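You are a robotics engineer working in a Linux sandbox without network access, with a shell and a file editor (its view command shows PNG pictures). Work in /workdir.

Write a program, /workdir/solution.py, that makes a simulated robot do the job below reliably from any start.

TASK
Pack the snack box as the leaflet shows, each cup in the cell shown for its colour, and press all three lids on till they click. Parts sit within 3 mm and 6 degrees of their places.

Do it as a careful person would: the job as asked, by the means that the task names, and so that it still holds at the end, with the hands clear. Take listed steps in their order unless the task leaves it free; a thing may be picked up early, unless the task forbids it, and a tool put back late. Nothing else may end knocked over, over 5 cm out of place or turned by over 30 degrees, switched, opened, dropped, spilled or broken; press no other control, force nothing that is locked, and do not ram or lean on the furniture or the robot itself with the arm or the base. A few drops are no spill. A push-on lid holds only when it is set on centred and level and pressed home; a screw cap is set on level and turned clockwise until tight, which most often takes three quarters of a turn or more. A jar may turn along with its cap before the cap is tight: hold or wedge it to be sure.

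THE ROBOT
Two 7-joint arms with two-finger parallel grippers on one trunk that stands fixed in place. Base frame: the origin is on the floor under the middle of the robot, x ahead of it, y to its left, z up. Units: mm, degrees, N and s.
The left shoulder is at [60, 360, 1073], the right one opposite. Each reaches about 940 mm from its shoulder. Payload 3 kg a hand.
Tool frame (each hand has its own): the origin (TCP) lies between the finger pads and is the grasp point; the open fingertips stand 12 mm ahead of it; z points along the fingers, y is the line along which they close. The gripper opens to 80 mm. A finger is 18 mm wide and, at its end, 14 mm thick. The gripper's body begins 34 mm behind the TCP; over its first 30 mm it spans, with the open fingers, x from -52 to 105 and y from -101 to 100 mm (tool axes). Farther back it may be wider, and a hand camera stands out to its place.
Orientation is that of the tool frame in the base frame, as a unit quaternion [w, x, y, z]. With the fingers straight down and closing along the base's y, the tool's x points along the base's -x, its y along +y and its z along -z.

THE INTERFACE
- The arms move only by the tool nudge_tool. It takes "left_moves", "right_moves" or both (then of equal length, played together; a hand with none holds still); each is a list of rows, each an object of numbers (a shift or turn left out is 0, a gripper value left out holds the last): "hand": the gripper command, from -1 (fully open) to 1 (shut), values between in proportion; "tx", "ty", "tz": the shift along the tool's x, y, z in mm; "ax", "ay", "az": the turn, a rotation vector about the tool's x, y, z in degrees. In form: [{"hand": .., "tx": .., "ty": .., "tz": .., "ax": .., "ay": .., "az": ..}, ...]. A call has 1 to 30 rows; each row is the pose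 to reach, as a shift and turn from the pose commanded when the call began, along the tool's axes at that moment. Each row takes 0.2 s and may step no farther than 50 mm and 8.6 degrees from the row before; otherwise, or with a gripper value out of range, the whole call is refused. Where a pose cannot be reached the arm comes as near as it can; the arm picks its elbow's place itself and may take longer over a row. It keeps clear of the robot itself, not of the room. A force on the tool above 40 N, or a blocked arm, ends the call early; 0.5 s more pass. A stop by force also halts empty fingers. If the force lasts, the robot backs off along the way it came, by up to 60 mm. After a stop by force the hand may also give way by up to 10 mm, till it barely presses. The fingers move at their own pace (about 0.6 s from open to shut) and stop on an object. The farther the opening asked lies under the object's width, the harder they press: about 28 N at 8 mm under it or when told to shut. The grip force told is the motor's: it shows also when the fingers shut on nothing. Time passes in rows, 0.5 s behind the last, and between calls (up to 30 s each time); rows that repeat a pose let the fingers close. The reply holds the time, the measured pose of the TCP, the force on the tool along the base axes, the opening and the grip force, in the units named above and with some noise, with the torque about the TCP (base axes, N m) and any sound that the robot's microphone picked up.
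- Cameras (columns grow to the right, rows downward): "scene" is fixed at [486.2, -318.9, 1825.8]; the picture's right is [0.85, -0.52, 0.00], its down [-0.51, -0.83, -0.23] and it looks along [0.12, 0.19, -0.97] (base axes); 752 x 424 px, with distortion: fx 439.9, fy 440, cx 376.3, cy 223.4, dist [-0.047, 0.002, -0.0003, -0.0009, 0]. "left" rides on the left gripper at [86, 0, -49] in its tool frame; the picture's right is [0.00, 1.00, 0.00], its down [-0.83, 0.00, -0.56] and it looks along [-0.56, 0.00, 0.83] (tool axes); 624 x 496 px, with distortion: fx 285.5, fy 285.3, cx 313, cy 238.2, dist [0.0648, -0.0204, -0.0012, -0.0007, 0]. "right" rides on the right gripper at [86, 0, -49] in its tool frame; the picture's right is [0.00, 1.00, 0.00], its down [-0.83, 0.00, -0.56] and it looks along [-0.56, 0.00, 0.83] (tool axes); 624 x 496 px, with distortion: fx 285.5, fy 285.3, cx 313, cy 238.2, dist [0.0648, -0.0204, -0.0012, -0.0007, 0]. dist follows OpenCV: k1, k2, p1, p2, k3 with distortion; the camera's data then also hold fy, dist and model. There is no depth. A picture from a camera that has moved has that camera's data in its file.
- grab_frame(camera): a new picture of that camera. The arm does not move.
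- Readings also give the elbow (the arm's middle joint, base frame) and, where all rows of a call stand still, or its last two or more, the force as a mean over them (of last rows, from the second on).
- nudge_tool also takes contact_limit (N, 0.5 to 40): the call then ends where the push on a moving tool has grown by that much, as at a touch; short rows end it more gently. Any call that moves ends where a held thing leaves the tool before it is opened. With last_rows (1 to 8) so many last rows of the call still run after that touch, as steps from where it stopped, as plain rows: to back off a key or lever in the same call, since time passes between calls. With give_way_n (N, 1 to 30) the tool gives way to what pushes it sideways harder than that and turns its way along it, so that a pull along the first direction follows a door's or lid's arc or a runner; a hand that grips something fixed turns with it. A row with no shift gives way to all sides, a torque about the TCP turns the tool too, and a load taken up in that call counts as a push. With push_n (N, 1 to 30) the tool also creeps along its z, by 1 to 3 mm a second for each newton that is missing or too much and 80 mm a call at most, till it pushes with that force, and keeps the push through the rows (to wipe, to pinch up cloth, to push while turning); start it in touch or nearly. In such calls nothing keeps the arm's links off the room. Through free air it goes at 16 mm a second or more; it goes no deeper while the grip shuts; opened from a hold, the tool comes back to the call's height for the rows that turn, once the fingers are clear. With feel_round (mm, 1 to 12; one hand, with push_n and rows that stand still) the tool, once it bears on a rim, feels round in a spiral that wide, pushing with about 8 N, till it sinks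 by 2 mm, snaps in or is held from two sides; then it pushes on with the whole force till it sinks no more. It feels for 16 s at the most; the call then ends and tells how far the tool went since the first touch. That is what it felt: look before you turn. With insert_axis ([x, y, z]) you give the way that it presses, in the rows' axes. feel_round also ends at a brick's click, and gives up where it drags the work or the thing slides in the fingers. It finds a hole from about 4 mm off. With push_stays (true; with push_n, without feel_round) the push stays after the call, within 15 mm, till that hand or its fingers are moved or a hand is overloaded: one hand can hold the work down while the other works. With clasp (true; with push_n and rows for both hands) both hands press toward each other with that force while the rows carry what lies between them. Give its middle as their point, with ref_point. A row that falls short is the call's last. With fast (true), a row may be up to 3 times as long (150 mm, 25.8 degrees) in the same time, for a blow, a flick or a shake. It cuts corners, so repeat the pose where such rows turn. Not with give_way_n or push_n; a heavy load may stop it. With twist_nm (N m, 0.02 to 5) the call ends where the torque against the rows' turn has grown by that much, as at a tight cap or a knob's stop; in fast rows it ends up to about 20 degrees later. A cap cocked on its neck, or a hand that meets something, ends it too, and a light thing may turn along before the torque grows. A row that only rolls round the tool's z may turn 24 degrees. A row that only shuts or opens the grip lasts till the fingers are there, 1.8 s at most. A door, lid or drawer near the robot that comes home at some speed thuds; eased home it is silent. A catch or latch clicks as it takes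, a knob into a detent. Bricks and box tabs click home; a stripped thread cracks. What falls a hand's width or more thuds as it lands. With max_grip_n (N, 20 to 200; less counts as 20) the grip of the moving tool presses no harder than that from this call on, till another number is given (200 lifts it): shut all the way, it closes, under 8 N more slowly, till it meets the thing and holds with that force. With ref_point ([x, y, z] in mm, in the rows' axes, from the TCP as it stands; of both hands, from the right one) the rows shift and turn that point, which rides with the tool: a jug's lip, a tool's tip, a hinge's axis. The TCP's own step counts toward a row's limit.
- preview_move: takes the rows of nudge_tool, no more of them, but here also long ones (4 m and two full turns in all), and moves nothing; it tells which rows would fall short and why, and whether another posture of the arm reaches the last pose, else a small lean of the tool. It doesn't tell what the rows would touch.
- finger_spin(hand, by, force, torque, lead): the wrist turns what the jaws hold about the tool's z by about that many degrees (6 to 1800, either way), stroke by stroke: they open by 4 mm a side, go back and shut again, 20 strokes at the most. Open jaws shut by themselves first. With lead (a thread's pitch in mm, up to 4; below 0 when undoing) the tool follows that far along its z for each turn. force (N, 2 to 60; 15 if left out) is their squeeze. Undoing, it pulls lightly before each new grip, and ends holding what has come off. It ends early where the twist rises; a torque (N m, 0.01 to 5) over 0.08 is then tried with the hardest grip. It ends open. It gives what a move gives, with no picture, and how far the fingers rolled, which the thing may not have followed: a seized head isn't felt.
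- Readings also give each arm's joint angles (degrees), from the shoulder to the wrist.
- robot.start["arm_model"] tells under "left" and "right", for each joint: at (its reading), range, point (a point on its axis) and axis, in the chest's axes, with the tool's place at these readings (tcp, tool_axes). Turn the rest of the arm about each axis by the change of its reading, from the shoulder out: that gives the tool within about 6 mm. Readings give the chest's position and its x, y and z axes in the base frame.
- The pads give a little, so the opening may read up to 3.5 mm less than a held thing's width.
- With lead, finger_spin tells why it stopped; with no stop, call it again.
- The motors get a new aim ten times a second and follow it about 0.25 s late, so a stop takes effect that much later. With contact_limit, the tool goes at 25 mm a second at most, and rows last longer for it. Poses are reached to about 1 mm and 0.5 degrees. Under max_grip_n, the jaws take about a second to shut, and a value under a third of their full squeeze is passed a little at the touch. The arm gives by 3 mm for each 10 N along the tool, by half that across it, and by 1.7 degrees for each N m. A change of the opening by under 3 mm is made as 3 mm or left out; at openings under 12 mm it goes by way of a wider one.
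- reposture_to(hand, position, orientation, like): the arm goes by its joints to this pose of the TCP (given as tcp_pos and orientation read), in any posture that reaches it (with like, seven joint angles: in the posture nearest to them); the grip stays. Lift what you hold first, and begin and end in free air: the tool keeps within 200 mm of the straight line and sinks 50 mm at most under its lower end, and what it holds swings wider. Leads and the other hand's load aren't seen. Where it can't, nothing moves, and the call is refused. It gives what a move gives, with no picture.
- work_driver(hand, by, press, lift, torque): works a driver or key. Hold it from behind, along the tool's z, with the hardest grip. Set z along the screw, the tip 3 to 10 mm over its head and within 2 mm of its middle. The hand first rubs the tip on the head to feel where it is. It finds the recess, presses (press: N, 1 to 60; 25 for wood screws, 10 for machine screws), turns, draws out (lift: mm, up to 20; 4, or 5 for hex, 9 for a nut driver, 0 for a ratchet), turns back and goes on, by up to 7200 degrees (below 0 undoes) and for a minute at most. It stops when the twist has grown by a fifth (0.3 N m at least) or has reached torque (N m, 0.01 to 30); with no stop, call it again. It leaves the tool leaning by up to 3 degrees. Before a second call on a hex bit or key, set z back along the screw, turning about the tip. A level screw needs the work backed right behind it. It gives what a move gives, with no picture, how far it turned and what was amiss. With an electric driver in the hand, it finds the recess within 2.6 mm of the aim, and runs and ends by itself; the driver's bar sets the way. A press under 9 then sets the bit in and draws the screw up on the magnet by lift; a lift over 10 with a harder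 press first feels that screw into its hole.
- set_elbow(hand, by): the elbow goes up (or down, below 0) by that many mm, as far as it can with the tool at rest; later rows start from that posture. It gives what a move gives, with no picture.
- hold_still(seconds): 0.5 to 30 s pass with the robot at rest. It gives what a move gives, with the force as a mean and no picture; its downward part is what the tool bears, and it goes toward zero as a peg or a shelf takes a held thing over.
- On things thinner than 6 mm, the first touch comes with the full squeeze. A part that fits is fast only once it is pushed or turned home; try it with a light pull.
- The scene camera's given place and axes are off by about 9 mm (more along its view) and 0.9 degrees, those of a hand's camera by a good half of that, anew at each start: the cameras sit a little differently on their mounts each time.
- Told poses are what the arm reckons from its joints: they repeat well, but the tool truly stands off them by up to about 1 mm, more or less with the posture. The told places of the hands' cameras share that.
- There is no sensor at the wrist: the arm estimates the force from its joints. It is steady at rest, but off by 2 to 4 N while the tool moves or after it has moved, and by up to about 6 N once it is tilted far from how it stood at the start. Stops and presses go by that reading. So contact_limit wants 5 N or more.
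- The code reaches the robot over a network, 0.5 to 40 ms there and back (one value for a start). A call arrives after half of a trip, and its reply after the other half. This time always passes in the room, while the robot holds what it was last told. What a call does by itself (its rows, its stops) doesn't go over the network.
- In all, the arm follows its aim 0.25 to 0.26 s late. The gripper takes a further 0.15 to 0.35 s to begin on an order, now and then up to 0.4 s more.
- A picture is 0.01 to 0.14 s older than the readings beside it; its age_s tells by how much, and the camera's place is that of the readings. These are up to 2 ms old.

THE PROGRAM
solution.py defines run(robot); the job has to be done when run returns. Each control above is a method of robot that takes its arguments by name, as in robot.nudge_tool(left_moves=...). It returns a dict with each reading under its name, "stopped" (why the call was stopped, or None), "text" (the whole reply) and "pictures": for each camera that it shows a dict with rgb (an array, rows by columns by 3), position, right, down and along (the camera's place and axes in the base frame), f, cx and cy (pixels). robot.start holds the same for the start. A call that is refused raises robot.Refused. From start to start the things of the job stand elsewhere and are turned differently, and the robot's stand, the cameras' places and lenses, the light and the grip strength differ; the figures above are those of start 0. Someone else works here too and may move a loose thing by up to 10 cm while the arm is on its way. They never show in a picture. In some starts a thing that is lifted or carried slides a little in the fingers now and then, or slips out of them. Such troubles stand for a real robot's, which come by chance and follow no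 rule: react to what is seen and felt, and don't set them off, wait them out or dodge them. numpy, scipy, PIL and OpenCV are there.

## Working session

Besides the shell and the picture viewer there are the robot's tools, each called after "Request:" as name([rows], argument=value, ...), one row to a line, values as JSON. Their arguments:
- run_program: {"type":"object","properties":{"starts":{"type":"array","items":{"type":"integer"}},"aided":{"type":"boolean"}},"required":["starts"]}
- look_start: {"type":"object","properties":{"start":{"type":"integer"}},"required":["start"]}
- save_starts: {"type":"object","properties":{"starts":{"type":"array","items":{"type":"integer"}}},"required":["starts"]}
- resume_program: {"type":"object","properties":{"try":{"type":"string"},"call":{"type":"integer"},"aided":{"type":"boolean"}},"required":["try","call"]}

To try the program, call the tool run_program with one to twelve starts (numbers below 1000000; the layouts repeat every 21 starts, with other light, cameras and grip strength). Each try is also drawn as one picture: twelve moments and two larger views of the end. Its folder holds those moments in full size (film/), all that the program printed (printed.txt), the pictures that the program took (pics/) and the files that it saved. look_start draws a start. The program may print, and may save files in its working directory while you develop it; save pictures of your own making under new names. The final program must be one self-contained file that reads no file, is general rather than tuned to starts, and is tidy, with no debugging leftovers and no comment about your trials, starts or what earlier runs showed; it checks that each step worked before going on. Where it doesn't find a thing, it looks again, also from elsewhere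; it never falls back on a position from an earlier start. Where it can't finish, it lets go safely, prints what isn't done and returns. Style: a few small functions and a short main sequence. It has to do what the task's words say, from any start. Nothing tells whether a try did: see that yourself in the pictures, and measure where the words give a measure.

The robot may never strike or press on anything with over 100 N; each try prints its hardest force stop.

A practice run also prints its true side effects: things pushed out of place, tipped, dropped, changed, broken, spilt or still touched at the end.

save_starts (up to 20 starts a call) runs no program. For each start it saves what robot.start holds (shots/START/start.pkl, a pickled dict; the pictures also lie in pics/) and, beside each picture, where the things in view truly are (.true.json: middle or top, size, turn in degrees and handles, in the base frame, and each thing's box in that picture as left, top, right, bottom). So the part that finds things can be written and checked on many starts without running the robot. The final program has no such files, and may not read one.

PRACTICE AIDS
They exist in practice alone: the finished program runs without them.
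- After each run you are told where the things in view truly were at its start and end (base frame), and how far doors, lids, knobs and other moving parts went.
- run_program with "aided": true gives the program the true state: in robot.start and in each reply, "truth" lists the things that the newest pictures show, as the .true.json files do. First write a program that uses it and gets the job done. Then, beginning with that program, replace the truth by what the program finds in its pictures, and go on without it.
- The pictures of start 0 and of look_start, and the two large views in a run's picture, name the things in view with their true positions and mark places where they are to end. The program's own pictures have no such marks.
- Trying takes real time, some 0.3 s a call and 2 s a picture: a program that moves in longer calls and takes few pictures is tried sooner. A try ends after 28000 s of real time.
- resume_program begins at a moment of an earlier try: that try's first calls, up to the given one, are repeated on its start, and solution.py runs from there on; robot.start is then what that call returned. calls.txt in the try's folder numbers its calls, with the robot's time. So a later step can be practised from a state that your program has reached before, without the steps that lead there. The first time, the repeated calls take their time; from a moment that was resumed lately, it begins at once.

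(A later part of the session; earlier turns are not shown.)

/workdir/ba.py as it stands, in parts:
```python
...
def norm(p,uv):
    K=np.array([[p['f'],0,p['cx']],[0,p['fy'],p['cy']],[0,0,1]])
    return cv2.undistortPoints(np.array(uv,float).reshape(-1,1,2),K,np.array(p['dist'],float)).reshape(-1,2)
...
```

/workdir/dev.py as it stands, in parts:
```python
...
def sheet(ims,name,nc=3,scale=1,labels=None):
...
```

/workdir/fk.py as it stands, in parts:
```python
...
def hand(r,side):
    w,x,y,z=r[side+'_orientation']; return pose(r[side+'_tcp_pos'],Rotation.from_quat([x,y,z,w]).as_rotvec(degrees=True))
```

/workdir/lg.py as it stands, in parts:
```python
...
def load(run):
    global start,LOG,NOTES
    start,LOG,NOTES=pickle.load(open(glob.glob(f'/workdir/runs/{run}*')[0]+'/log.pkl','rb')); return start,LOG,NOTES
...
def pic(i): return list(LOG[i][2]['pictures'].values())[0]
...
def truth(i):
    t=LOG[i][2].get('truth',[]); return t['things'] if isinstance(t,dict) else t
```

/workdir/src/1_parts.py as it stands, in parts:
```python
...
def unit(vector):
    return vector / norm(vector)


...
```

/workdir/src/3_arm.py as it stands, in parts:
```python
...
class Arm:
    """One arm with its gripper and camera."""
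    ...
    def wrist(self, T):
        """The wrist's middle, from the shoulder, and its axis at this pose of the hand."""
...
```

```bash
cd /workdir && cat lg.py offl.py dev.py ev.py pr.sh hov.py hov2.py; ls runs | tail -20; du -sh runs; df -h /workdir; nproc
```

```text
from offl import *
import sys
def load(run):
    global start,LOG,NOTES
    start,LOG,NOTES=pickle.load(open(glob.glob(f'/workdir/runs/{run}*')[0]+'/log.pkl','rb')); return start,LOG,NOTES
KINDS={k.name:k for k in list(globals().values()) if isinstance(k,Kind)}
def pic(i): return list(LOG[i][2]['pictures'].values())[0]
def mkview(i,hand,mount,gap): return View(pic(i),FA(hand,mount,gap))
def truth(i):
    t=LOG[i][2].get('truth',[]); return t['things'] if isinstance(t,dict) else t
import pickle,glob,numpy as np,cv2,time
from dev import sheet
np.set_printoptions(linewidth=200,suppress=True,precision=2)
exec(''.join(open(f).read() for f in sorted(glob.glob('/workdir/src/[1-8]*.py'))))
class FA:
    def __init__(s,T,mount,opening,cal=True): s.pose,s.mount,s.opening,s.calibrated=T,mount,opening,cal
def draw(v,kind,T,im=None,col=(1,0,1),s=1):
    if im is None: im=cv2.resize(v.rgb*(.6+.4*v.open[...,None]),None,fx=s,fy=s,interpolation=cv2.INTER_CUBIC)
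    for a in outline(v,kind,T)[1]: cv2.circle(im,tuple(np.round((a+.5)*s-.5).astype(int).tolist()),1 if s>1 else 0,col,-1)
    return im
def u8(im): return (np.clip(im,0,1)*255).astype(np.uint8)
def desc(T,h=0):
    p=apply(T,[0,0,h]); return f"({p[0]:.1f},{p[1]:.1f},{p[2]-h:.1f}) y{heading(T):.1f} t{tilt(T):.1f}"
def crop(v,kind,T,reach=2,s=3,half=150,gain=1.3):
    im=cv2.resize(v.rgb*(.6+.4*v.open[...,None])*gain,None,fx=s,fy=s,interpolation=cv2.INTER_CUBIC)
    for a in outline(v,kind,T,reach)[1]: cv2.circle(im,tuple(np.round((a+.5)*s-.5).astype(int).tolist()),1,(1,0,1),-1)
    for a in match(v,kind,T,reach)[2]: cv2.circle(im,tuple(np.round((a+.5)*s-.5).astype(int).tolist()),1,(0,1,0),-1)
    u=np.clip((v.project(apply(T,[0,0,kind.height*.7]))*s).astype(int),0,[624*s,496*s])
    return u8(np.pad(im,((half,half),(half,half),(0,0)))[u[1]:u[1]+2*half,u[0]:u[0]+2*half])
import pickle,cv2,numpy as np,json
def ray(p,uv):
    K=np.array([[p['f'],0,p['cx']],[0,p['fy'],p['cy']],[0,0,1]])
    n=cv2.undistortPoints(np.array(uv,float).reshape(-1,1,2),K,np.array(p['dist'],float)).reshape(-1,2)
    d=n[:,:1]*p['right']+n[:,1:]*p['down']+p['along']
    return d/np.linalg.norm(d,axis=1,keepdims=True)
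def onz(p,uv,z):
    d=ray(p,uv); return p['position']+d*((z-p['position'][2])/d[:,2:])
def tri(obs):
    A=np.zeros((3,3));b=np.zeros(3)
    for p,uv in obs:
        d=ray(p,uv)[0];M=np.eye(3)-np.outer(d,d);A+=M;b+=M@p['position']
    return np.linalg.solve(A,b)
def sheet(ims,name,nc=3,scale=1,labels=None):
    out=[]
    for k,im in enumerate(ims):
        im=np.ascontiguousarray(im[:,:,::-1])
        if scale!=1: im=cv2.resize(im,None,fx=scale,fy=scale,interpolation=cv2.INTER_AREA if scale<1 else cv2.INTER_CUBIC)
        cv2.putText(im,str(labels[k] if labels is not None else k),(4,18),0,0.6,(0,255,255),2); out.append(im)
    while len(out)%nc: out.append(out[0]*0)
    cv2.imwrite('/workdir/tmp/'+name,np.vstack([np.hstack(out[j:j+nc]) for j in range(0,len(out),nc)]),[1,90])
# true offsets of each part in the box frame at each 'after' note, and the estimate
from fk import *
np.set_printoptions(precision=1)
for run in sys.argv[1:]:
    start,LOG,NOTES=load(run); out=[]; box=None
    for n,(what,name,T,vs) in enumerate(NOTES):
        if name=='box': box=T
        if what!='after' or not KINDS[name].round: continue
        th=truth(vs[0][0]); b=[t for t in th if t['name']=='snack box'][0]
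        t=min([t for t in th if t['name']==name],key=lambda t:norm(t['centre']-T[:3,3]))
        B=flat(*b['centre'][:2],TABLE,heading(box)); d=apply(inv(B),t['centre'])[:2]; e=(inv(box)@T)[:2,3]
        slot=np.array([66.3*round(d[0]/66),33.3*np.sign(d[1])])
        out.append(f"{name[:3]} {norm(d-slot):.1f}/{norm(e-slot):.1f}")
    print(run,' '.join(out))
grep -v '^ *$' runs/$1/printed.txt | cut -c1-${2:-210}
from fk import *
import copy
np.set_printoptions(precision=1)
rows=[]
for run in sys.argv[1:]:
    start,LOG,NOTES=load(run); box=None; pick=None
    for n,(what,name,T,vs) in enumerate(NOTES):
        if name=='box' and (what in('found','calib') or n+1<len(NOTES) and NOTES[n+1][0]=='after'): box=T
        if what!='held': continue
        i,H,mount,g=vs[0]; kind=KINDS[name]
        if H[2,3]<822 and NOTES[n-1][0]=='pick' or NOTES[n-1][0]=='pick': ref=(vs[0],T); continue
        if NOTES[n-1][0]!='held': continue
        th=truth(i); b=[t for t in th if t['name']=='snack box']; c=[t for t in th if t['name'].endswith(name)]
        if not b or not c: continue
        t=min(c,key=lambda t:norm(t['centre']-H[:3,3]))
        pitch=round(np.degrees(np.arcsin(H[2,0]))/5)*5
        rows.append(dict(run=run,n=n,name=name,box=box,H=H,view=(pic(i),H,mount,g),ref=(pic(ref[0][0]),)+ref[0][1:],t=t,b=b[0],pitch=pitch,watch=(pic(NOTES[n+1][3][0][0]),)+NOTES[n+1][3][0][1:] if NOTES[n+1][0]=='watch' else None,ref_t=min([t for t in truth(ref[0][0]) if t['name'].endswith(name)],key=lambda t:norm(t['centre']-ref[0][1][:3,3]))))
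pickle.dump(rows,open('tmp/hov.pkl','wb')); print(len(rows))
from fk import *
np.set_printoptions(precision=1)
rows=pickle.load(open('tmp/hov.pkl','rb'))
def V(a): return View(a[0],FA(*a[1:]))
res={}
for r in rows:
    kind=KINDS[r['name']]; H=r['H']
    if kind is LID: continue
    held=inv(hold(kind,r['pitch'])); v=V(r['view']); v.hide(kind.pieces,H@held,14)
    hb=fit(BOX,r['box'],[v],(2,2,0,0,0,.5),(8,5,3,2,2))
    R=H[:3,:3]; true=(np.array(r['t']['centre'])-r['b']['centre'])@R
    nom=apply(H@held,(0,0,kind.height/2))
    e1=(nom-apply(r['box'],(0,0,27)))@R-true; e2=(nom-apply(hb,(0,0,27)))@R-true
    if abs(e1[0])>5: continue
    res.setdefault('div' if kind.width<5 else 'blk' if kind is BLOCK else 'cup',[]).append(np.r_[e1[:2],e2[:2]])
    if kind.width<5: print(r['run'][4:],r['n'],r['name'][:3],e1,e2,round(heading(hb)-heading(r['box']),1),round(support(v,BOX,hb),2),end=' | \n'[:3+len(res['div'])%2*0+(len(res['div'])%2==0)])
for k,a in res.items(): a=np.array(a); print('\n',k,len(a),'mean',a.mean(0),'rms',np.sqrt((a**2).mean(0)).round(2).tolist(),'max',abs(a).max(0))
005_start12
006_start1
007_start1
008_start0
008_start19
008_start2
008_start5
009_start19
010_start0
010_start12
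010_start13
010_start15
010_start17
010_start18
010_start3
010_start4
010_start6
010_start7
010_start8
010_start9
3.2G	runs
Filesystem      Size  Used Avail Use% Mounted on
/dev/vda        252G  5.1G   77G   7% /
2
```

View /workdir/start0/pics/000_scene.png

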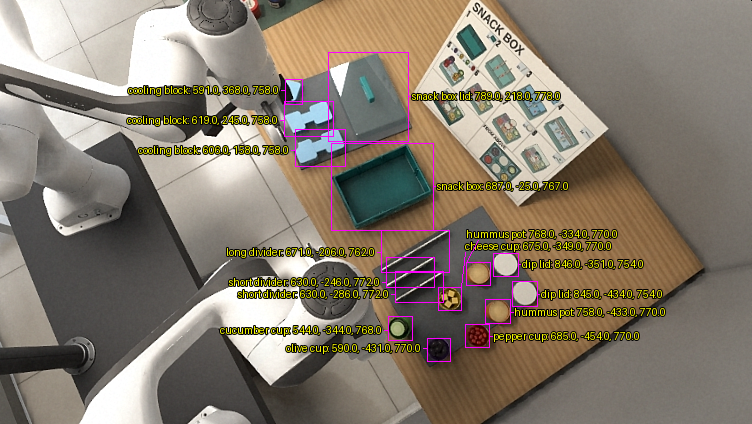

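```bash
cd /workdir && sh pr.sh 010_start13 230 | head -70; cat fk.py; ls runs/010_start13 runs/010_start13/film
```

```text
[3] n0 found box (718.4,-71.7,740.0) y-11.9 t0.0 sup [0.58] | true-est [0.6 6.7 0. ] y-12.0 t0
[21] bring (718.4,-71.7,740.0) y-11.9 t0.0 87.14115745589766 (658.4,-1.7,740.0) y0.1 t0.0 0
[23] n1 box box (721.7,-66.8,740.0) y-12.3 t0.0 sup [0.52] off [ 2.3  5.4 -0.   0.  -0.  -0.4] | true-est [-2.7  1.8  0. ] y-12.0 t0
[25] n2 box box (716.1,-62.1,740.0) y-12.0 t0.0 sup [0.5] off [-4.2  8.9 -0.  -0.   0.  -0.1] | true-est [ 2.9 -2.9  0. ] y-12.0 t0
[25] n3 found box (719.6,-64.5,740.0) y-12.2 t0.0 sup [0.4] | true-est [-0.6 -0.5  0. ] y-12.0 t0
[37] n4 box box (655.8,-8.3,740.0) y-0.5 t0.0 sup [0.38] off [-2.8 -6.3 -0.   0.  -0.  -0.3] | true-est [3.2 4.3 0. ] y0.0 t0
[39] n5 box box (656.3,-2.7,740.0) y0.3 t0.0 sup [0.56] off [-2.3 -0.7 -0.  -0.  -0.   0.4] | true-est [ 2.7 -1.3  0. ] y0.0 t0
[39] n6 found box (658.4,-1.9,740.0) y-0.2 t0.0 sup [0.43] | true-est [ 0.6 -2.1  0. ] y0.0 t0
[42] n7 box box (656.8,1.1,740.0) y-0.1 t0.0 sup [0.53] off [-1.6  3.   0.   0.  -0.   0.1] | true-est [ 2.2 -5.1 -0. ] y0.0 t0
[42] n8 found box (658.9,3.2,740.0) y-0.2 t0.0 sup [0.03] | true-est [ 0.1 -7.2  0. ] y0.0 t0
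[60] n9 calib box (659.1,-3.2,740.0) y-0.5 t0.0 sup [1.0, 1.0, 1.0, 0.97, 1.0, 1.0, 1.0, 0.99] | true-est [-0.1 -0.8  0. ] y0.0 t0
[60] loose [('cooling block', '(656.9,335.7,749.1) y1.3 t1.9'), ('cooling block', '(660.1,159.7,747.2) y1.4 t0.8'), ('cooling block', '(658.3,248.0,748.5) y1.7 t0.3'), ('box lid', '(830.1,251.1,747.8) y-89.0 t0.3')]
[63] n10 box box (657.5,-1.1,740.0) y-0.3 t0.0 sup [0.52] off [-1.7  2.1 -0.  -0.  -0.   0.3] | true-est [ 1.5 -2.9  0. ] y0.0 t0
[63] n11 found box (659.6,-3.3,740.0) y-0.4 t0.0 sup [0.06] | true-est [-0.6 -0.7  0. ] y0.0 t0
[82] n12 calib box (658.7,-3.1,740.0) y0.0 t0.0 sup [0.99, 1.0, 1.0, 0.96, 1.0, 0.96, 0.99, 1.0] | true-est [ 0.3 -0.9  0. ] y0.0 t0
[82] loose [('cooling block', '(656.9,335.7,749.1) y1.3 t1.9'), ('cooling block', '(660.1,159.7,747.2) y1.4 t0.8'), ('cooling block', '(658.3,248.0,748.5) y1.7 t0.3'), ('box lid', '(830.1,251.1,747.8) y-89.0 t0.3'), ('cheese cup',
[84] n13 locate short divider (643.0,-262.8,748.0) y1.8 t2.3 sup [1.0] off [ 0.9 -0.6  0.  -0.1  0.1  0.7] | true-est [-0.  -1.2  0. ] y2.0 t0
[84] grasp 0 0 3
[88] n14 pick short divider (642.6,-264.3,748.0) y1.8 t0.5 sup [1.0, 1.0] | true-est [ 0.4 -0.4 -0. ] y2.0 t0
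[93] n15 held short divider (643.1,-264.2,747.7) y1.9 t0.5 sup [0.82] off [ 0.  -0.  -0.1 -0.1 -0.4  0.2] | true-est [0.1 0.2 0.3] y2.0 t0
[97] n16 held short divider (691.7,-3.3,804.5) y90.3 t0.3 sup [0.96] off [-0.1  0.1  0.8  0.   0.1  0. ] | true-est [ 0.4 -0.7 -0.5] y90.0 t0
[97] slide [ 0.1  0.1 -0.8 -0.   0.1 -0. ]
[98] n17 watch short divider (690.1,-4.4,805.8) y88.4 t1.2 sup [0.85] off [-1.2  1.7  2.  -0.9  0.7 -1.8] | true-est [ 2.3  0.1 -1.8] y90.0 t0
[98] n18 box box (659.4,-5.1,740.0) y-0.3 t0.0 sup [0.99] off [ 0.7 -2.1  0.  -0.   0.  -0.4] | true-est [-0.4  1.1 -0. ] y0.0 t0
[100] short by [-0.2 -0.2 -0.4  0.2  0.  -0.1]
[107] n19 box box (658.5,-3.4,740.0) y-0.1 t0.0 sup [1.0] off [-0.3 -0.3 -0.  -0.   0.  -0.2] | true-est [ 0.5 -0.6  0. ] y0.0 t0
[107] n20 after short divider (691.9,-3.1,744.0) y90.3 t0.0 sup [0.97] off [ 0.4 -0.5  0.   0.   0.   0.4] | true-est [ 0.1  0.1 -0. ] y90.0 t0
[109] n21 locate short divider (644.4,-304.0,748.5) y1.8 t1.0 sup [0.97] off [ 0.9  0.4 -0.   0.6 -0.1  0.4] | true-est [-0.3 -0.7 -0.5] y2.0 t0
[109] grasp 0 0 2
[111] n22 pick short divider (643.9,-304.3,747.7) y1.9 t0.2 sup [0.96, 1.0] | true-est [ 0.1 -0.6  0.3] y2.0 t0
[116] n23 held short divider (644.2,-304.0,748.2) y2.1 t0.4 sup [0.9] off [ 0.2  0.   0.4  0.  -0.5  0.1] | true-est [-0.   0.  -0.2] y2.0 t0
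   [117] right t181.7 {} [625.6, -2.6, 865.0] F [-1.1, -0.5, -0.4] open 0.0 23.9 stopped in row 19 (right hand): the held thing left the tool
TROUBLE short divider the short divider slipped out of the right hand
[126] n24 search short divider (625.6,-2.6,740.0) y-0.0 t0.0 sup [0.03, 0.02, 0.02] | true-est [  4.4 -12.4   8. ] y123.0 t78
LOST no short divider is to be seen
[128] n25 box box (659.4,-2.7,740.0) y-0.5 t0.0 sup [0.97] off [ 0.9  0.7  0.   0.  -0.  -0.4] | true-est [-0.4 -1.3  0. ] y0.0 t0
[128] n26 found box (659.4,-2.7,740.0) y-0.5 t0.0 sup [0.97] | true-est [-0.4 -1.3  0. ] y0.0 t0
[130] n27 locate cooling block (660.9,159.3,748.4) y1.0 t0.4 sup [1.0] off [ 0.8 -0.4  1.2  0.4  0.2 -0.3] | true-est [ 0.1 -0.4 -0.4] y-89.0 t0
[130] grasp 0 0 3
[133] n28 pick cooling block (661.0,159.6,748.9) y1.0 t0.2 sup [1.0, 1.0] | true-est [ 0.  -0.6 -0.9] y-89.0 t0
[138] n29 held cooling block (661.4,159.3,748.7) y1.2 t0.1 sup [1.0] off [ 0.9 -0.2 -0.1 -0.  -0.1  0. ] | true-est [-0.4 -0.3 -0.7] y-89.0 t0
[142] n30 held cooling block (591.7,-2.5,803.9) y-90.3 t0.2 sup [0.98] off [ 0.  -0.1 -0.  -0.   0.  -0. ] | true-est [ 0.3  0.5 -0.9] y180.0 t0
[142] slide [-0. -0.  0.  0.  0.  0.]
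[143] n31 watch cooling block (592.0,-1.6,804.0) y-90.3 t0.1 sup [0.0] off [-0.  0.  0.  0.  0. -0.] | true-est [ 0.  -0.4 -1. ] y-180.0 t0
[143] n32 box box (659.6,0.1,740.0) y0.1 t0.0 sup [0.8] off [ 0.2  2.8  0.   0.  -0.   0.6] | true-est [-0.6 -4.1 -0. ] y0.0 t0
[145] short by [ 0.2  0.1  0.1 -0.1  0.1  0.2]
[152] n33 box box (660.1,-3.5,740.0) y-0.4 t0.0 sup [0.99] off [ 0.7 -0.8  0.   0.  -0.   0.1] | true-est [-1.1 -0.5 -0. ] y0.0 t0
[152] n34 after cooling block (591.8,-2.8,744.2) y89.6 t0.1 sup [1.0] off [ 0.3  2.   0.2 -0.1 -0.   0.1] | true-est [-0.8 -0.2  2.8] y-180.0 t3
[154] n35 locate cooling block (659.0,247.4,748.3) y1.1 t0.4 sup [1.0] off [ 0.6 -0.6 -0.2 -0.4 -0.1 -0.6] | true-est [ 0.1 -0.5 -0.3] y-89.0 t0
[154] grasp 0 0 3
[157] n36 pick cooling block (659.0,247.6,748.6) y1.1 t0.3 sup [1.0, 1.0] | true-est [ 0.  -0.6 -0.6] y-89.0 t0
[162] n37 held cooling block (659.3,247.9,748.7) y1.1 t0.3 sup [1.0] off [ 0.2 -0.3 -0.2 -0.1 -0.1  0.2] | true-est [-1.3 -0.8 -0.7] y-89.0 t0
[166] n38 held cooling block (660.1,-3.4,804.5) y-89.9 t0.4 sup [0.66] off [ 0.1  0.  -0.  -0.1 -0.3 -0.1] | true-est [-0.2  0.4 -0.5] y-180.0 t1
[166] slide [-0.   0.   0.   0.1 -0.3  0.1]
[167] n39 watch cooling block (660.6,-3.2,804.7) y-89.8 t0.5 sup [0.71] off [0.1 0.2 0.  0.2 0.4 0.2] | true-est [-0.6  0.2 -0.7] y-180.0 t1
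[167] n40 box box (659.8,-0.7,740.0) y0.3 t0.0 sup [0.86] off [-0.3  2.8  0.   0.  -0.   0.7] | true-est [-0.8 -3.3 -0. ] y0.0 t0
[169] short by [ 0.   0.1  0.  -0.1 -0.2  0.1]
[176] n41 box box (663.1,-3.2,740.0) y-0.6 t0.0 sup [1.0] off [ 3.   0.4 -0.  -0.  -0.  -0.2] | true-est [-0.1 -0.8  0. ] y0.0 t0
[176] n42 after cooling block (660.2,-3.4,745.0) y89.7 t0.1 sup [0.99] off [-0.3  2.8  1.  -0.   0.1  0.3] | true-est [-0.2 -0.6  2. ] y180.0 t0
[178] n43 locate cooling block (657.0,335.9,748.2) y1.0 t0.3 sup [1.0] off [ 0.1  0.3 -0.9  1.4  0.7 -0.4] | true-est [-1.  -0.9 -0.2] y-89.0 t0
[178] grasp 0 0 3
[181] n44 pick cooling block (657.0,335.7,748.3) y1.2 t0.4 sup [1.0, 1.0] | true-est [-0.9 -0.7 -0.3] y-89.0 t0
[186] n45 held cooling block (657.2,335.6,748.6) y1.1 t0.1 sup [1.0] off [ 0.5 -0.2  0.1  0.   0.1 -0.1] | true-est [-1.2 -0.6 -0.6] y-89.0 t0
[190] n46 held cooling block (728.4,-5.1,804.4) y-91.0 t0.5 sup [0.65] off [-0.1 -0.3  0.3 -0.1  0.3 -0.1] | true-est [ 0.6  0.2 -0.4] y179.0 t0
[190] slide [-0.  -0.2 -0.3  0.1  0.3  0.1]
[191] n47 watch cooling block (728.4,-4.0,804.6) y-90.4 t0.9 sup [0.88] off [-0.7 -0.4  0.6 -0.7  0.2  0.4] | true-est [ 0.4 -1.  -0.6] y179.0 t0
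[191] n48 box box (662.5,-1.5,740.0) y-0.2 t0.0 sup [0.81] off [-0.6  1.6  0.  -0.  -0.   0.4] | true-est [ 0.5 -2.5 -0. ] y0.0 t0
[193] short by [ 0.   0.3  0.1  0.2 -0.   0.2]
[200] n49 box box (663.0,-2.7,740.0) y-0.6 t0.0 sup [1.0] off [-0.1  0.5 -0.   0.   0.   0.1] | true-est [ 0.  -1.3  0. ] y0.0 t0
[200] n50 after cooling block (729.3,-3.5,743.3) y89.0 t0.1 sup [0.78] off [-0.2 -0.1 -0.7 -0.   0.1 -0.4] | true-est [-0.3 -0.5  0.7] y179.0 t0
from lg import *
def fk(start,side,q):
    m=start['arm_model'][side]; T=pose(start['chest position']); P=[];A=[]
    for a0,p,ax,a in zip(m['at'],m['point'],m['axis'],q):
        P.append(apply(T,p));A.append(T[:3,:3]@ax)
        T=T@pose(p)@pose(turn=np.array(ax)*(a-a0))@pose(-np.array(p))
    return np.array(P),np.array(A),apply(T,m['tcp'])
def hand(r,side):
    w,x,y,z=r[side+'_orientation']; return pose(r[side+'_tcp_pos'],Rotation.from_quat([x,y,z,w]).as_rotvec(degrees=True))
runs/010_start13:
calls.txt
film
film.png
log.pkl
pics
printed.txt
solution.py

runs/010_start13/film:
00_0s.png
01_23s.png
02_58s.png
03_84s.png
04_137s.png
05_172s.png
06_240s.png
07_300s.png
08_418s.png
09_518s.png
10_673s.png
11_747s.png
```

```bash
cd /workdir && grep -h -B1 "slipped out" runs/0{08,09,10}*/printed.txt | grep -v '^--' | cut -c1-150 | paste - - | awk '{print}' | sed 's/stopped in row//; s/TROUBLE//' | cut -c1-200; cat > t7.py <<'E'
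from fk import *
ims=[];lab=[]
for run in ('010_start7','010_start13'):
    start,LOG,NOTES=load(run)
    for n,(what,name,T,vs) in enumerate(NOTES):
        if what=='search':
            th=[t for t in truth(vs[1][0]) if t['name'].endswith(name)]
            print(run,n,name,T[:2,3],[(t['centre'],t['yaw'],t['tilt']) for t in th])
            if any(t['tilt']>10 for t in th):
                for v in vs: ims.append(pic(v[0])['rgb']); lab.append(f"{run[4:]} {name}")
sheet(ims,'a.jpg',3,.8,lab)
E
python3 t7.py
```

```text
   [164] left t230.5 {} [568.1, 352.9, 845.5] F [0.5, 0.0, -3.4] open 20.6 0.0  4 (left hand): the held thing left the tool	 cooling block a part slipped out of the left hand
   [209] left t282.8 {} [582.8, 365.8, 848.4] F [-0.9, 2.0, -1.9] open 21.1 0.0  4 (left hand): the held thing left the tool	 cooling block a part slipped out of the left hand
   [337] right t480.2 {} [527.2, -306.2, 867.3] F [-0.6, -0.2, -0.6] open 41.9 0.0  4 (right hand): the held thing left the tool	 hummus pot the hummus pot slipped out of the right hand
   [389] right t551.8 {} [513.0, -158.0, 918.2] F [-0.9, -1.4, -0.4] open 41.9 0.0 heard: thud /  9 (right hand): the held thing left th	 hummus pot the hummus pot slipped out of the right hand
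   [475] right t675.8 {} [554.3, -168.9, 835.7] F [0.4, 1.1, 0.8] open 49.0 0.0  15 (right hand): the held thing left the tool	 dip lid the dip lid slipped out of the right hand
   [117] right t181.7 {} [625.6, -2.6, 865.0] F [-1.1, -0.5, -0.4] open 0.0 23.9  19 (right hand): the held thing left the tool	 short divider the short divider slipped out of the right hand
   [294] right t425.4 {} [608.2, -367.2, 867.1] F [-2.6, -0.5, -0.6] open 42.0 0.1  4 (right hand): the held thing left the tool	 cucumber cup the cucumber cup slipped out of the right hand
   [382] right t543.7 {} [777.5, -445.3, 867.1] F [-1.8, 1.1, 0.2] open 41.7 0.1  4 (right hand): the held thing left the tool	 hummus pot the hummus pot slipped out of the right hand
   [126] left t195.8 {} [550.4, 271.0, 844.6] F [-3.2, 0.1, -0.2] open 21.1 0.0  4 (left hand): the held thing left the tool	 cooling block the cooling block slipped out of the left hand
   [441] right t668.8 {} [766.2, -344.9, 836.7] F [0.5, -0.8, 0.8] open 49.0 0.0  5 (right hand): the held thing left the tool	 dip lid the dip lid slipped out of the right hand
   [286] right t411.2 {} [609.6, -212.8, 866.0] F [-1.2, -0.4, -1.3] open 41.9 0.0  6 (right hand): the held thing left the tool	 cucumber cup the cucumber cup slipped out of the right hand
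   [306] right t436.1 {} [708.1, -263.8, 867.5] F [1.2, 0.3, -1.0] open 41.9 0.1  8 (right hand): the held thing left the tool	 pepper cup the pepper cup slipped out of the right hand
   [449] right t668.8 {} [773.8, -254.3, 835.8] F [1.5, 1.3, -2.1] open 49.0 0.1  6 (right hand): the held thing left the tool	 dip lid the dip lid slipped out of the right hand
010_start7 82 cucumber cup [ 609.6 -212.8] [([561.0, -257.0, 764.0], -82.0, 87)]
010_start7 86 pepper cup [ 708.1 -263.8] [([711.0, -346.0, 772.0], -47.0, 86)]
010_start13 24 short divider [625.6  -2.6] [([692.0, -3.0, 768.0], 90.0, 0), ([630.0, -15.0, 772.0], 123.0, 78)]
010_start13 52 long divider [541.14 156.52] [([681.0, -224.0, 762.0], 2.0, 0)]
010_start13 82 cucumber cup [ 608.2 -367.2] [([613.0, -373.0, 770.0], -82.0, 0)]
010_start13 110 hummus pot [ 777.5 -445.3] [([666.0, 32.0, 788.0], 109.0, 3), ([782.0, -450.0, 770.0], -83.0, 0)]
```

View /workdir/tmp/a.jpg

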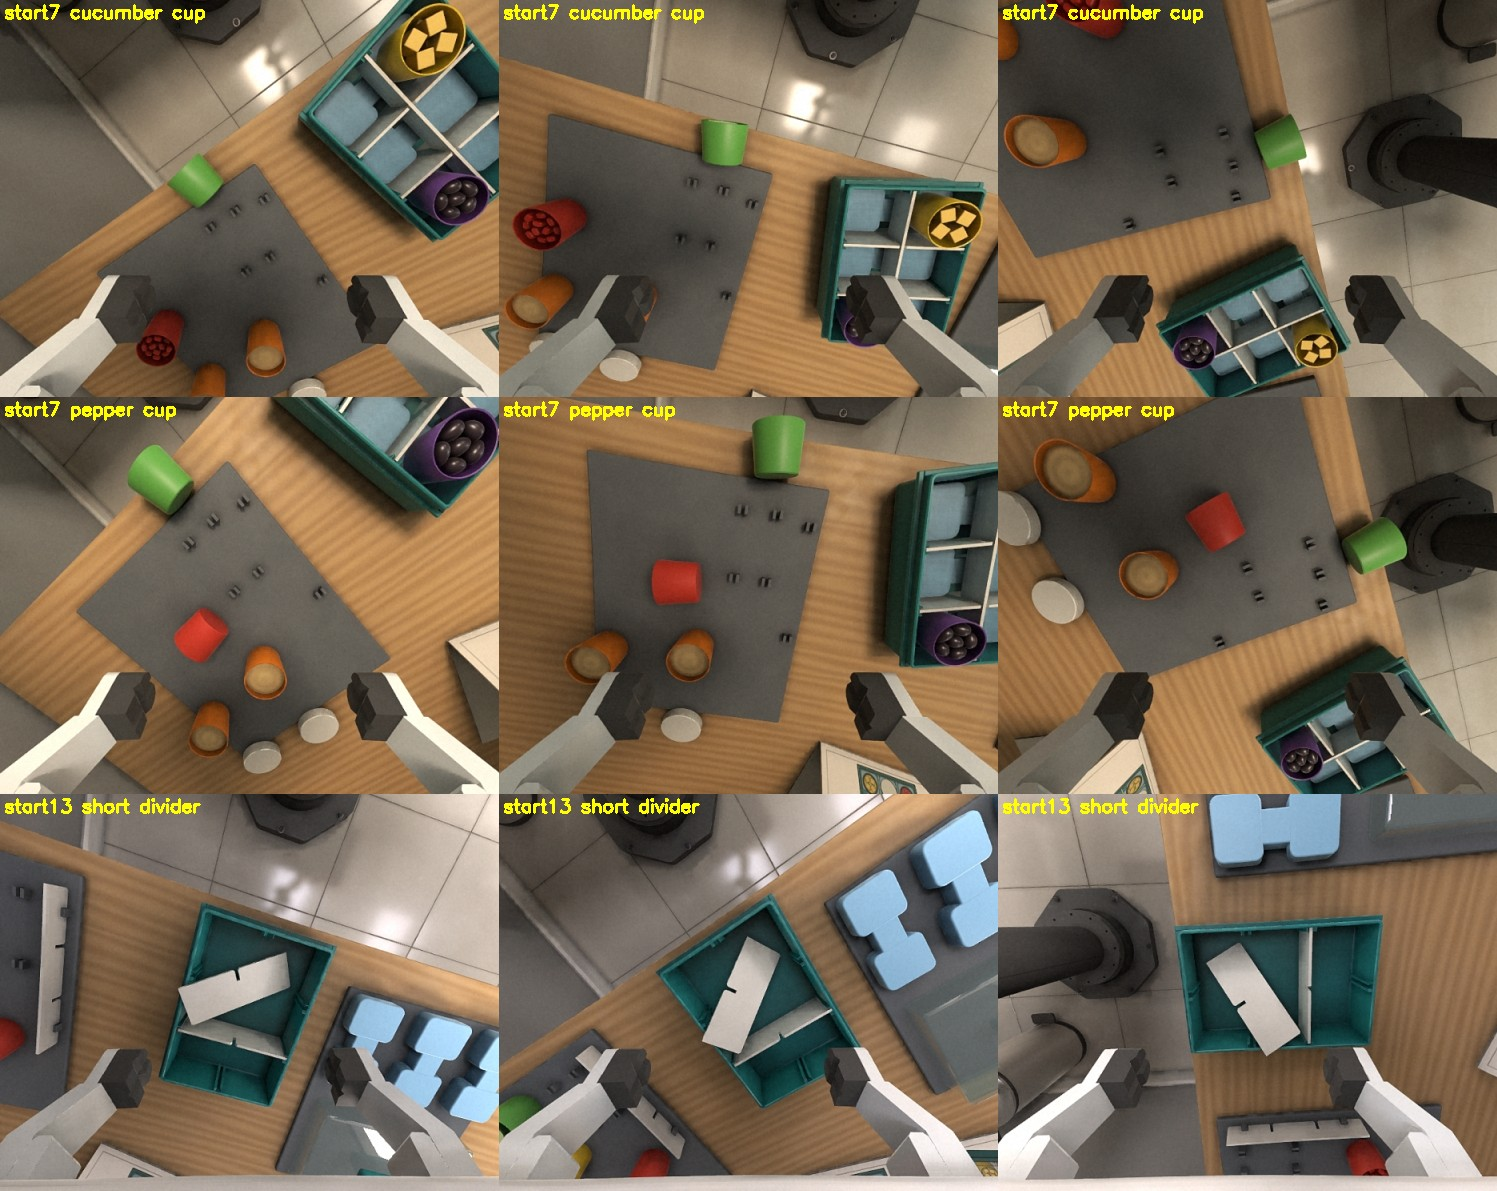

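```bash
cd /workdir && cat > t8.py <<'E'
from fk import *
import re
np.set_printoptions(precision=1)
for run in sorted(glob.glob('runs/010*')+glob.glob('runs/009*')):
    L=[l.rstrip() for l in open(run+'/printed.txt') if l.strip()]
    for i,l in enumerate(L):
        if 'slide' in l and 'divider' in L[i-1]:
            j=i
            out=[]
            while j<len(L) and ' after ' not in L[j] and 'locate' not in L[j]:
                if 'short by' in L[j]: out.append(L[j].split('short by')[1].strip())
                j+=1
            if len(out)>1:
                print(run[5:],L[i-1][:190]); print('    ',l,' ; '.join(o[:18] for o in out)); print('    ',L[j][:190])
E
python3 t8.py; python3 hov2.py | tail -42
```

```text
010_start0 [91] n14 held short divider (681.2,-17.2,804.0) y85.1 t0.4 sup [0.96] off [-0.3 -0.   0.8 -0.1 -0.  -0. ] | true-est [ 0.6  0.2 -1. ] y85.0 t0
     [91] slide [ 0.3  0.  -0.8  0.1 -0.   0. ] [  0.6  -0.7 -44.8 ; [ -0.2   0.7 -48.  ; [-0.1 -0.4  0.  -0
     [105] n18 after short divider (681.4,-18.8,744.0) y85.1 t0.8 sup [0.96] off [-0.6 -0.3  0.   0.8 -0.   0.3] | true-est [-0.7  0.9 -0. ] y85.0 t0
010_start0 [221] n58 held long divider (648.2,-13.6,803.8) y-5.0 t0.2 sup [0.92] off [-0.2  0.2  0.5  0.1  0.1  0.2] | true-est [-1.1 -0.4 -0.5] y-5.0 t0
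     [221] slide [ 0.2  0.1 -0.5 -0.1  0.1 -0.2] [ -1.   -0.2 -25.7 ; [  0.6  -0.2 -25.3 ; [  0.2   0.5 -27.1 ; [ -0.    1.4 -27.3 ; [  0.2  -1.1 -25.4 ; [ -0.1   0.  -25.  ; [ -0.2  -0.6 -27.9
     [243] n62 after long divider (648.9,-14.7,764.1) y-4.5 t0.0 sup [0.9] off [-0.  -0.1  0.1  0.  -0.   0.8] | true-est [-3.9  0.7 19.2] y-5.0 t7
010_start15 [114] n22 held short divider (669.3,54.4,808.5) y117.5 t0.9 sup [0.67] off [-0.2  0.2  1.1  0.4 -0.6  0.1] | true-est [-0.3  1.  -5.5] y117.0 t0
     [114] slide [ 0.5 -0.  -1.1 -0.4 -0.6 -0.1] [ -0.5  -0.5 -47.6 ; [ -0.2   0.9 -48.5 ; [ -0.3  -0.4 -48.  ; [  0.6  -0.2 -45.7 ; [  0.1  -0.5 -37.1 ; [ -1.    0.1 -30.8 ; [  0.8  -0.1 -33.1
     [136] n26 after short divider (671.5,50.7,744.0) y-62.7 t0.1 sup [0.95] off [ 5.  -0.4  0.   0.   0.1 -0.8] | true-est [-0.5  0.4 24. ] y117.0 t25
010_start15 [280] n66 held long divider (676.0,-3.6,807.4) y9.2 t2.2 sup [0.8] off [ 0.2  0.   0.2 -0.  -0.4 -0.2] | true-est [-0.5 -0.5 -3.2] y9.0 t0
     [280] slide [ 0.   0.1 -0.1 -0.  -0.4  0.1] [ 10.8   0.7 -29.1 ; [  7.9  -0.2 -26.7 ; [  8.   -0.1 -20.  ; [  8.1   0.2 -20.6 ; [  6.7  -0.  -22.  ; [  8.6  -0.4 -21.3 ; [  8.4   0.  -19.9
     [313] n72 after long divider (677.7,46.9,764.1) y-159.7 t0.0 sup [0.98] off [ 0.  -0.9  0.1  0.  -0.   0.6] | true-est [-1.7 -0.9 28.2] y20.0 t19
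010_start17 [219] n58 held long divider (667.1,-2.7,808.3) y27.8 t1.2 sup [0.81] off [ 0.3 -0.1  1.3 -0.1 -0.9 -0. ] | true-est [-49.8 -28.2  -3. ] y28.0 t0
     [219] slide [ 0.  -0.  -1.   0.1 -0.9  0. ] [ -1.    0.  -18.1 ; [  1.2   0.4 -18.1 ; [  0.1  -0.2 -18.5 ; [ -0.1  -0.1 -32.  ; [ -0.3  -0.2 -18.3 ; [ -0.7   0.  -17.7 ; [  0.6   0.1 -18.4
     [241] n62 after long divider (667.5,-4.1,764.1) y-152.3 t0.0 sup [0.69] off [-0.  -0.4  0.1  0.  -0.   0.1] | true-est [-54.5 -28.9  25.2] y27.0 t7
010_start6 [116] n22 held short divider (703.0,15.9,803.6) y120.0 t0.6 sup [0.58] off [-0.6  0.1  1.8  0.1  1.  -0.2] | true-est [ 1.2 -0.7 -0.6] y120.0 t0
     [116] slide [-0.2  0.  -1.8 -0.1  1.   0.3] [ -0.1  -0.7 -45.8 ; [  0.3   0.8 -48.3 ; [-0.6 -0.7 -0.9  0
     [130] n26 after short divider (704.8,14.4,744.0) y-60.0 t0.2 sup [0.95] off [ 0.1  0.9  0.  -0.2 -0.   0. ] | true-est [ 0.1 -0.5 -0. ] y120.0 t0
010_start6 [238] n62 held long divider (672.4,-1.9,799.7) y30.2 t4.7 sup [0.65] off [-1.   0.4 -3.2 -0.   3.5  0.1] | true-est [ 0.6 -1.6 -1.4] y30.0 t8
     [238] slide [-0.4  0.4  2.3  0.   3.5 -0.1] [ -0.9   0.3 -23.6 ; [ 0.2 -0.6 -4.3  0
     [250] n66 after long divider (676.0,-2.6,764.1) y-149.9 t0.9 sup [1.0] off [-0.6  0.9  0.1 -0.9  0.  -0. ] | true-est [ 0.9 -0.2  0.1] y30.0 t0
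010_start8 [116] n22 held short divider (682.2,21.9,794.0) y95.6 t0.4 sup [0.91] off [ -0.3  -0.1 -11.2  -0.2   0.6   0.1] | true-est [-0.  -0.8 -0. ] y96.0 t0
     [116] slide [-0.3  0.1 11.2  0.2  0.6 -0.1] [-0.2 -0.9 -9.7 -0 ; [ 0.  -1.  -9.5 -0 ; [-0.4  0.5 -9.4  0 ; [-0.1 -1.1 -9.5 -0 ; [ 0.1 -0.2 -9.2 -0 ; [ 0.1 -0.8 -9.5  0 ; [-0.4  0.4 -9.6 -0
     [138] n26 after short divider (682.3,18.0,744.0) y-84.4 t0.2 sup [0.97] off [ 0.6  0.4 -0.   0.2  0.   0.5] | true-est [-0.2  0.   0. ] y96.0 t0
010_start9 [221] n58 held long divider (645.3,-20.2,804.8) y-57.2 t0.5 sup [0.59] off [-0.6  0.1  0.3  0.1  0.3 -0. ] | true-est [-10.3  16.3  -0.5] y-57.0 t0
     [221] slide [ 0.4  0.  -0.4 -0.1  0.3  0. ] [  0.3   0.2 -28.  ; [ -0.7   0.1 -23.9 ; [  0.2   1.3 -19.7 ; [  0.4  -0.7 -19.6 ; [ -0.2  -0.2 -19.6 ; [  0.3   0.1 -19.2 ; [ -0.6   0.6 -19.9
     [243] n62 after long divider (646.1,-21.6,764.1) y-56.9 t0.0 sup [0.82] off [-0.   0.3  0.1 -0.   0.   0.1] | true-est [-14.1  21.6  21.2] y-57.0 t7
start0 14 sho [ 0.6  0.6 -0.3] [ 0.3  0.5 -0.3] -0.1 0.99 | start0 22 sho [-0.1 -0.9 -0.3] [-0.2 -0.4 -0.3] -0.0 0.98 | 
start0 58 lon [-1.5 -0.5 -0.4] [-0.9 -0.2 -0.4] -0.0 0.98 | start3 10 sho [-0.3  0.5  0.4] [0.2 0.6 0.4] 0.0 0.96 | 
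start3 18 sho [ 0.1  0.2 -0.7] [ 0.2  0.1 -0.7] -0.1 0.99 | start3 54 lon [-0.5 -1.2 -1. ] [-0.2 -0.4 -1. ] 0.2 0.97 | 
start4 10 sho [-1.4 -0.1 -1.1] [-1.4 -0.1 -1.1] 0.0 1 | start4 18 sho [-2.  -0.1 -0.4] [-1.3 -0.1 -0.4] -0.1 1.0 | 
start4 60 lon [-0.1 -0.7 -0. ] [-0.4 -0.7 -0. ] 0.0 0.98 | start6 14 sho [-0.2  0.7 -1. ] [ 0.   0.4 -1. ] -0.2 0.91 | 
start6 22 sho [ 0.5  0.6 -0.9] [ 0.6 -0.2 -0.9] -0.1 0.96 | start6 62 lon [-2.  -0.6 -6.5] [-1.8 -0.9 -6.5] -0.1 0.93 | 
start7 14 sho [-0.6 -0.6 -0.2] [-0.2 -0.9 -0.2] -0.0 0.89 | start7 22 sho [0.3 0.5 0.1] [-0.4  0.3  0.1] 0.2 0.99 | 
start7 58 lon [ 0.3 -1.1 -1. ] [ 0.6 -0.6 -1. ] 0.1 0.9 | start8 14 sho [ 0.1  0.9 -0. ] [-0.6  0.7  0. ] -0.0 0.98 | 
start8 22 sho [ -0.5   0.1 -10.6] [ -0.4   0.4 -10.6] 0.1 0.92 | start8 58 lon [-1.7 -1.5  0. ] [-1.1 -0.5  0. ] -0.0 1.0 | 
start9 14 sho [ 0.3  0.4 -0.1] [ 0.2  0.7 -0.1] -0.1 0.98 | start9 22 sho [-0.3  0.2 -0.5] [ 0.   0.3 -0.5] -0.0 1.0 | 
start12 11 sho [-0.3 -0.2 -1. ] [-0.4 -0.1 -1. ] -0.1 1.0 | start12 19 sho [-0.1 -0.7 -0.9] [ 0.2 -0.3 -0.9] -0.1 0.99 | 
start12 57 lon [0.7 0.1 0.9] [ 0.7 -0.5  0.9] 0.0 0.99 | start13 16 sho [0.  0.  0.2] [-0.9  0.6  0.2] -0.1 0.85 | 
start13 58 lon [-0.1 -1.2 -0.4] [ 0.1 -0.6 -0.4] 0.1 0.95 | start15 14 sho [-0.3  0.1  0.1] [ 0.  -0.2  0.1] -0.1 0.99 | 
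start15 22 sho [ 0.9  1.3 -1.2] [ 0.1  0.7 -1.2] -0.1 0.99 | start17 14 sho [-0.3  0.2 -1.1] [-0.2 -0.7 -1.1] 0.0 0.75 | 
start17 22 sho [ 1.1  0.2 -0.4] [ 0.3  0.5 -0.4] -0.0 0.9 | start18 10 sho [-0.7  0.5 -0.5] [-0.6 -0.1 -0.5] 0.0 0.99 | 
start18 18 sho [ 0.4  0.1 -0.3] [-0.3  0.1 -0.3] -0.1 1.0 | start18 56 lon [-0.6 -0.1 -2. ] [ 0.2  0.3 -2. ] -0.3 0.86 | 

 div 32 mean [-0.3 -0.1 -0.2 -0. ] rms [0.81, 0.67, 0.63, 0.49] max [2.  1.5 1.8 0.9]

 blk 34 mean [-0.3  0.   0.1  0.1] rms [0.68, 0.56, 0.77, 0.64] max [1.6 1.7 2.3 2.1]

 cup 93 mean [-0.2 -0.2  0.1 -0.3] rms [0.82, 0.64, 0.74, 0.63] max [2.4 2.1 2.3 2.1]
```

```bash
cd /workdir && for k in "short divider" "long divider" "cooling block" "olive cup" "cheese cup" "cucumber cup" "pepper cup" "hummus pot" "dip lid" "box lid"; do echo "$k: $(grep -h "after $k" runs/010*/printed.txt runs/009*/printed.txt | sed 's/.*sup \[\([0-9.]*\)\].*/\1/' | sort -n | tr '\n' ' ')"; done; for r in 3 4 6 8 12 0; do grep -h -E "press|heard|after (dip|box)" runs/010_start$r/printed.txt | grep -v thud | sed -E 's/.*press ([0-9]+) (T|F)[a-z]+ (-?[0-9]+\.[0-9]).*/\1\2\3/; s/.*heard: ([a-z]+).*/<\1>/; s/.*after (dip|box).*true-est (\[.*\]).*/\2|/' | tr '\n' ' '; echo; done
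cat > t9.py <<'E'
from fk import *
E=[]
for run in ('010_start0','010_start18','010_start7','010_start15'):
    start,LOG,NOTES=load(run)
    class R: pass
    R.start=start
    arms={s:Arm(R,s) for s in ('left','right')}
    for n,k,r in LOG:
        if n!='grab_frame': continue
        s=k['camera']; a=arms[s]; T=hand(r,s); hub,axis=a.wrist(T)
        span, level = norm(hub), norm(hub[:2])
        bend = .21 + np.arccos(min(1, (span ** 2 + 393 ** 2 - 327 ** 2) / (2 * 393 * span)))
        slope = np.arctan2(hub[2], level) - bend
        f=unit(np.r_[hub[:2]/level,np.tan(slope)]); l=np.r_[-hub[1],hub[0],0]/level
        j6=np.degrees(np.arccos(f@T[:3,2])); j5=np.degrees(np.arccos(axis@l))
        q=r[s+'_joint angles']; E.append((j5,abs(q[4]),j6,q[5],span))
E=np.array(E); print(len(E),np.percentile(E[:,0]-E[:,1],[0,2,25,50,75,98,100]),np.percentile(E[:,2]-E[:,3],[0,2,25,50,75,98,100]))
print(E[np.argsort(E[:,3])[:14]].round(0))
E
python3 t9.py
```

```text
short divider: 0.95 0.95 0.95 0.96 0.96 0.96 0.96 0.96 0.96 0.97 0.97 0.97 0.97 0.97 0.97 0.99 0.99 0.99 0.99 1.0 1.0 1.0 1.0 1.0 1.0 
long divider: 0.69 0.82 0.9 0.95 0.97 0.98 0.98 0.98 0.99 1.0 1.0 1.0 1.0 
cooling block: 0.32 0.51 0.58 0.65 0.69 0.7 0.7 0.71 0.72 0.73 0.73 0.74 0.74 0.75 0.75 0.75 0.76 0.77 0.77 0.78 0.79 0.8 0.8 0.81 0.82 0.84 0.85 0.91 0.91 0.92 0.92 0.94 0.98 0.99 0.99 1.0 
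olive cup: 0.97 0.99 1.0 1.0 1.0 1.0 1.0 1.0 1.0 1.0 1.0 1.0 
cheese cup: 0.28 1.0 1.0 1.0 1.0 1.0 1.0 1.0 1.0 1.0 1.0 1.0 1.0 
cucumber cup: 0.33 1.0 1.0 1.0 1.0 1.0 1.0 1.0 1.0 1.0 1.0 1.0 
pepper cup: 0.87 1.0 1.0 1.0 1.0 1.0 1.0 1.0 1.0 1.0 1.0 
hummus pot: 0.26 0.31 0.36 0.7 0.8 0.99 1.0 1.0 1.0 1.0 1.0 1.0 1.0 1.0 1.0 1.0 1.0 1.0 1.0 1.0 1.0 1.0 1.0 1.0 1.0 1.0 
dip lid: 0.38 0.49 0.93 0.94 0.96 0.98 0.99 1.0 1.0 1.0 1.0 1.0 1.0 1.0 1.0 1.0 1.0 1.0 1.0 1.0 1.0 1.0 1.0 1.0 1.0 
box lid: 0.96 0.96 0.99 0.99 0.99 0.99 1.0 1.0 1.0 1.0 
10F0.7 14F0.4 18F0.3 23F0.2 <snap> 30T-0.9 [ 0.3  0.3 -1. ]| 10F0.9 14F0.6 18F0.1 23F0.0 <snap> 30T-0.9 [-0.2 -1.  -1.2]| <snap> 10T0.5 14T0.5 18T0.5 23T0.5 30T0.5 [ 0.8 -1.   0.2]| 
10F0.9 14F0.5 18F4.0 <snap> 23T-0.6 30T-0.6 [ 0.4 -1.  -1. ]| <snap> 10T0.6 14T0.6 18T0.6 23T0.6 30T0.6 [ 1.1 -0.4 -0.3]| <snap> 10T1.1 14T1.1 18T1.1 23T1.1 30T1.1 [-0.4 -1.1  0.2]| 
<snap> 10T0.8 14T0.8 18T0.8 23T0.8 30T0.8 [ 0.4  0.3 -0.3]| 10F0.9 14F0.5 18F0.4 <snap> 23T-0.6 30T-0.6 [ 1.2 -0.  -1.1]| <snap> 10T0.7 14T0.7 18T0.7 23T0.7 30T0.7 [ 0.3 -0.8  0.2]| 
10F0.3 14F0.0 18F-0.1 <snap> 23T-1.2 30T-1.2 [-0.  -0.9 -1. ]| 10F0.4 14F0.1 18F0.0 23F-0.1 <snap> 30T-1.2 [-0.1 -0.7 -0.9]| 10F0.7 14F0.7 18F0.6 23F0.5 <snap> 30T-0.5 [ 0.2 -1.  -0.8]| 
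10F0.3 14F-4.8 18F0.2 23F0.0 <snap> 30T-1.2 [-0.5 -0.5 -0.9]| <snap> 10T0.4 14T0.4 18T0.4 23T0.4 30T0.4 [-0.3 -0.5 -0.2]| <snap> 10T0.5 14T0.5 18T0.5 23T0.5 30T0.5 [-0.5 -0.6  0.2]| 
<snap> 10T0.6 14T0.6 18T0.6 23T0.6 30T0.6 [-0.5  0.  -0.4]| <snap> 10T0.8 14T0.8 18T0.8 23T0.8 30T0.8 [ 0.1  0.5 -0.4]| <snap> 10T0.7 14T0.7 18T0.7 23T0.7 30T0.7 [ 0.8 -0.4  0.2]| Traceback (most recent call last):
  File "/workdir/t9.py", line 10, in <module>
    s=k['camera']; a=arms[s]; T=hand(r,s); hub,axis=a.wrist(T)
                                ~~~~^^^^^
  File "/workdir/fk.py", line 9, in hand
    w,x,y,z=r[side+'_orientation']; return pose(r[side+'_tcp_pos'],Rotation.from_quat([x,y,z,w]).as_rotvec(degrees=True))
            ~^^^^^^^^^^^^^^^^^^^^^
KeyError: 'left_orientation'
```

```bash
cd /workdir && sed -i "s/if n!='grab_frame': continue/if n!='nudge_tool': continue/; s/s=k\['camera'\]/s='left' if 'left_moves' in k else 'right'/" t9.py && python3 t9.py; grep -h "after cooling" runs/010*/printed.txt | awk '{ if ($0 ~ /sup \[0\.[0-6]/) print }' | cut -c1-200
```

```text
1585 [nan nan nan nan nan nan nan] [-8.16 -4.36 -0.83 -0.22  0.04 60.87 65.45]
[[  4. 164.  18. -33. 312.]
 [  4. 164.  18. -33. 312.]
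 [  4. 164.  18. -33. 311.]
 [  4. 164.  19. -33. 311.]
 [  0. 164.  17. -33. 325.]
 [  0. 164.  17. -33. 325.]
 [  4. 164.  19. -33. 311.]
 [  4. 164.  19. -33. 311.]
 [  5. 164.  19. -33. 304.]
 [ 60. 164.  32. -33. 367.]
 [  5. 164.  19. -33. 304.]
 [  5. 164.  19. -33. 304.]
 [  5. 164.  19. -33. 304.]
 [  4. 164.  18. -33. 312.]]
[208] n48 after cooling block (670.0,-8.0,744.0) y-71.5 t0.1 sup [0.32] off [ 2.1 -6.1  0.  -0.  -0.1  9.4] | true-est [-12.  21.  49.] y-161.0 t1
[138] n32 after cooling block (532.6,43.6,743.8) y-52.8 t0.2 sup [0.51] off [-0.1 -0.3 -0.2 -0.   0.2  0.1] | true-est [0.3 0.4 0.2] y-143.0 t0
[196] n48 after cooling block (675.6,-0.2,743.5) y-59.3 t0.1 sup [0.69] off [-2.2  0.4 -0.5 -0.  -0.1  0.5] | true-est [-0.6 -0.9  0.5] y-150.0 t0
[203] n52 after cooling block (683.0,-76.6,743.8) y33.4 t0.0 sup [0.58] off [-0.4  0.5 -0.2  0.   0.  -0.1] | true-est [-1.  -0.4  0.2] y123.0 t0/workdir/t9.py:15: RuntimeWarning: invalid value encountered in arccos
  j6=np.degrees(np.arccos(f@T[:3,2])); j5=np.degrees(np.arccos(axis@l))
```

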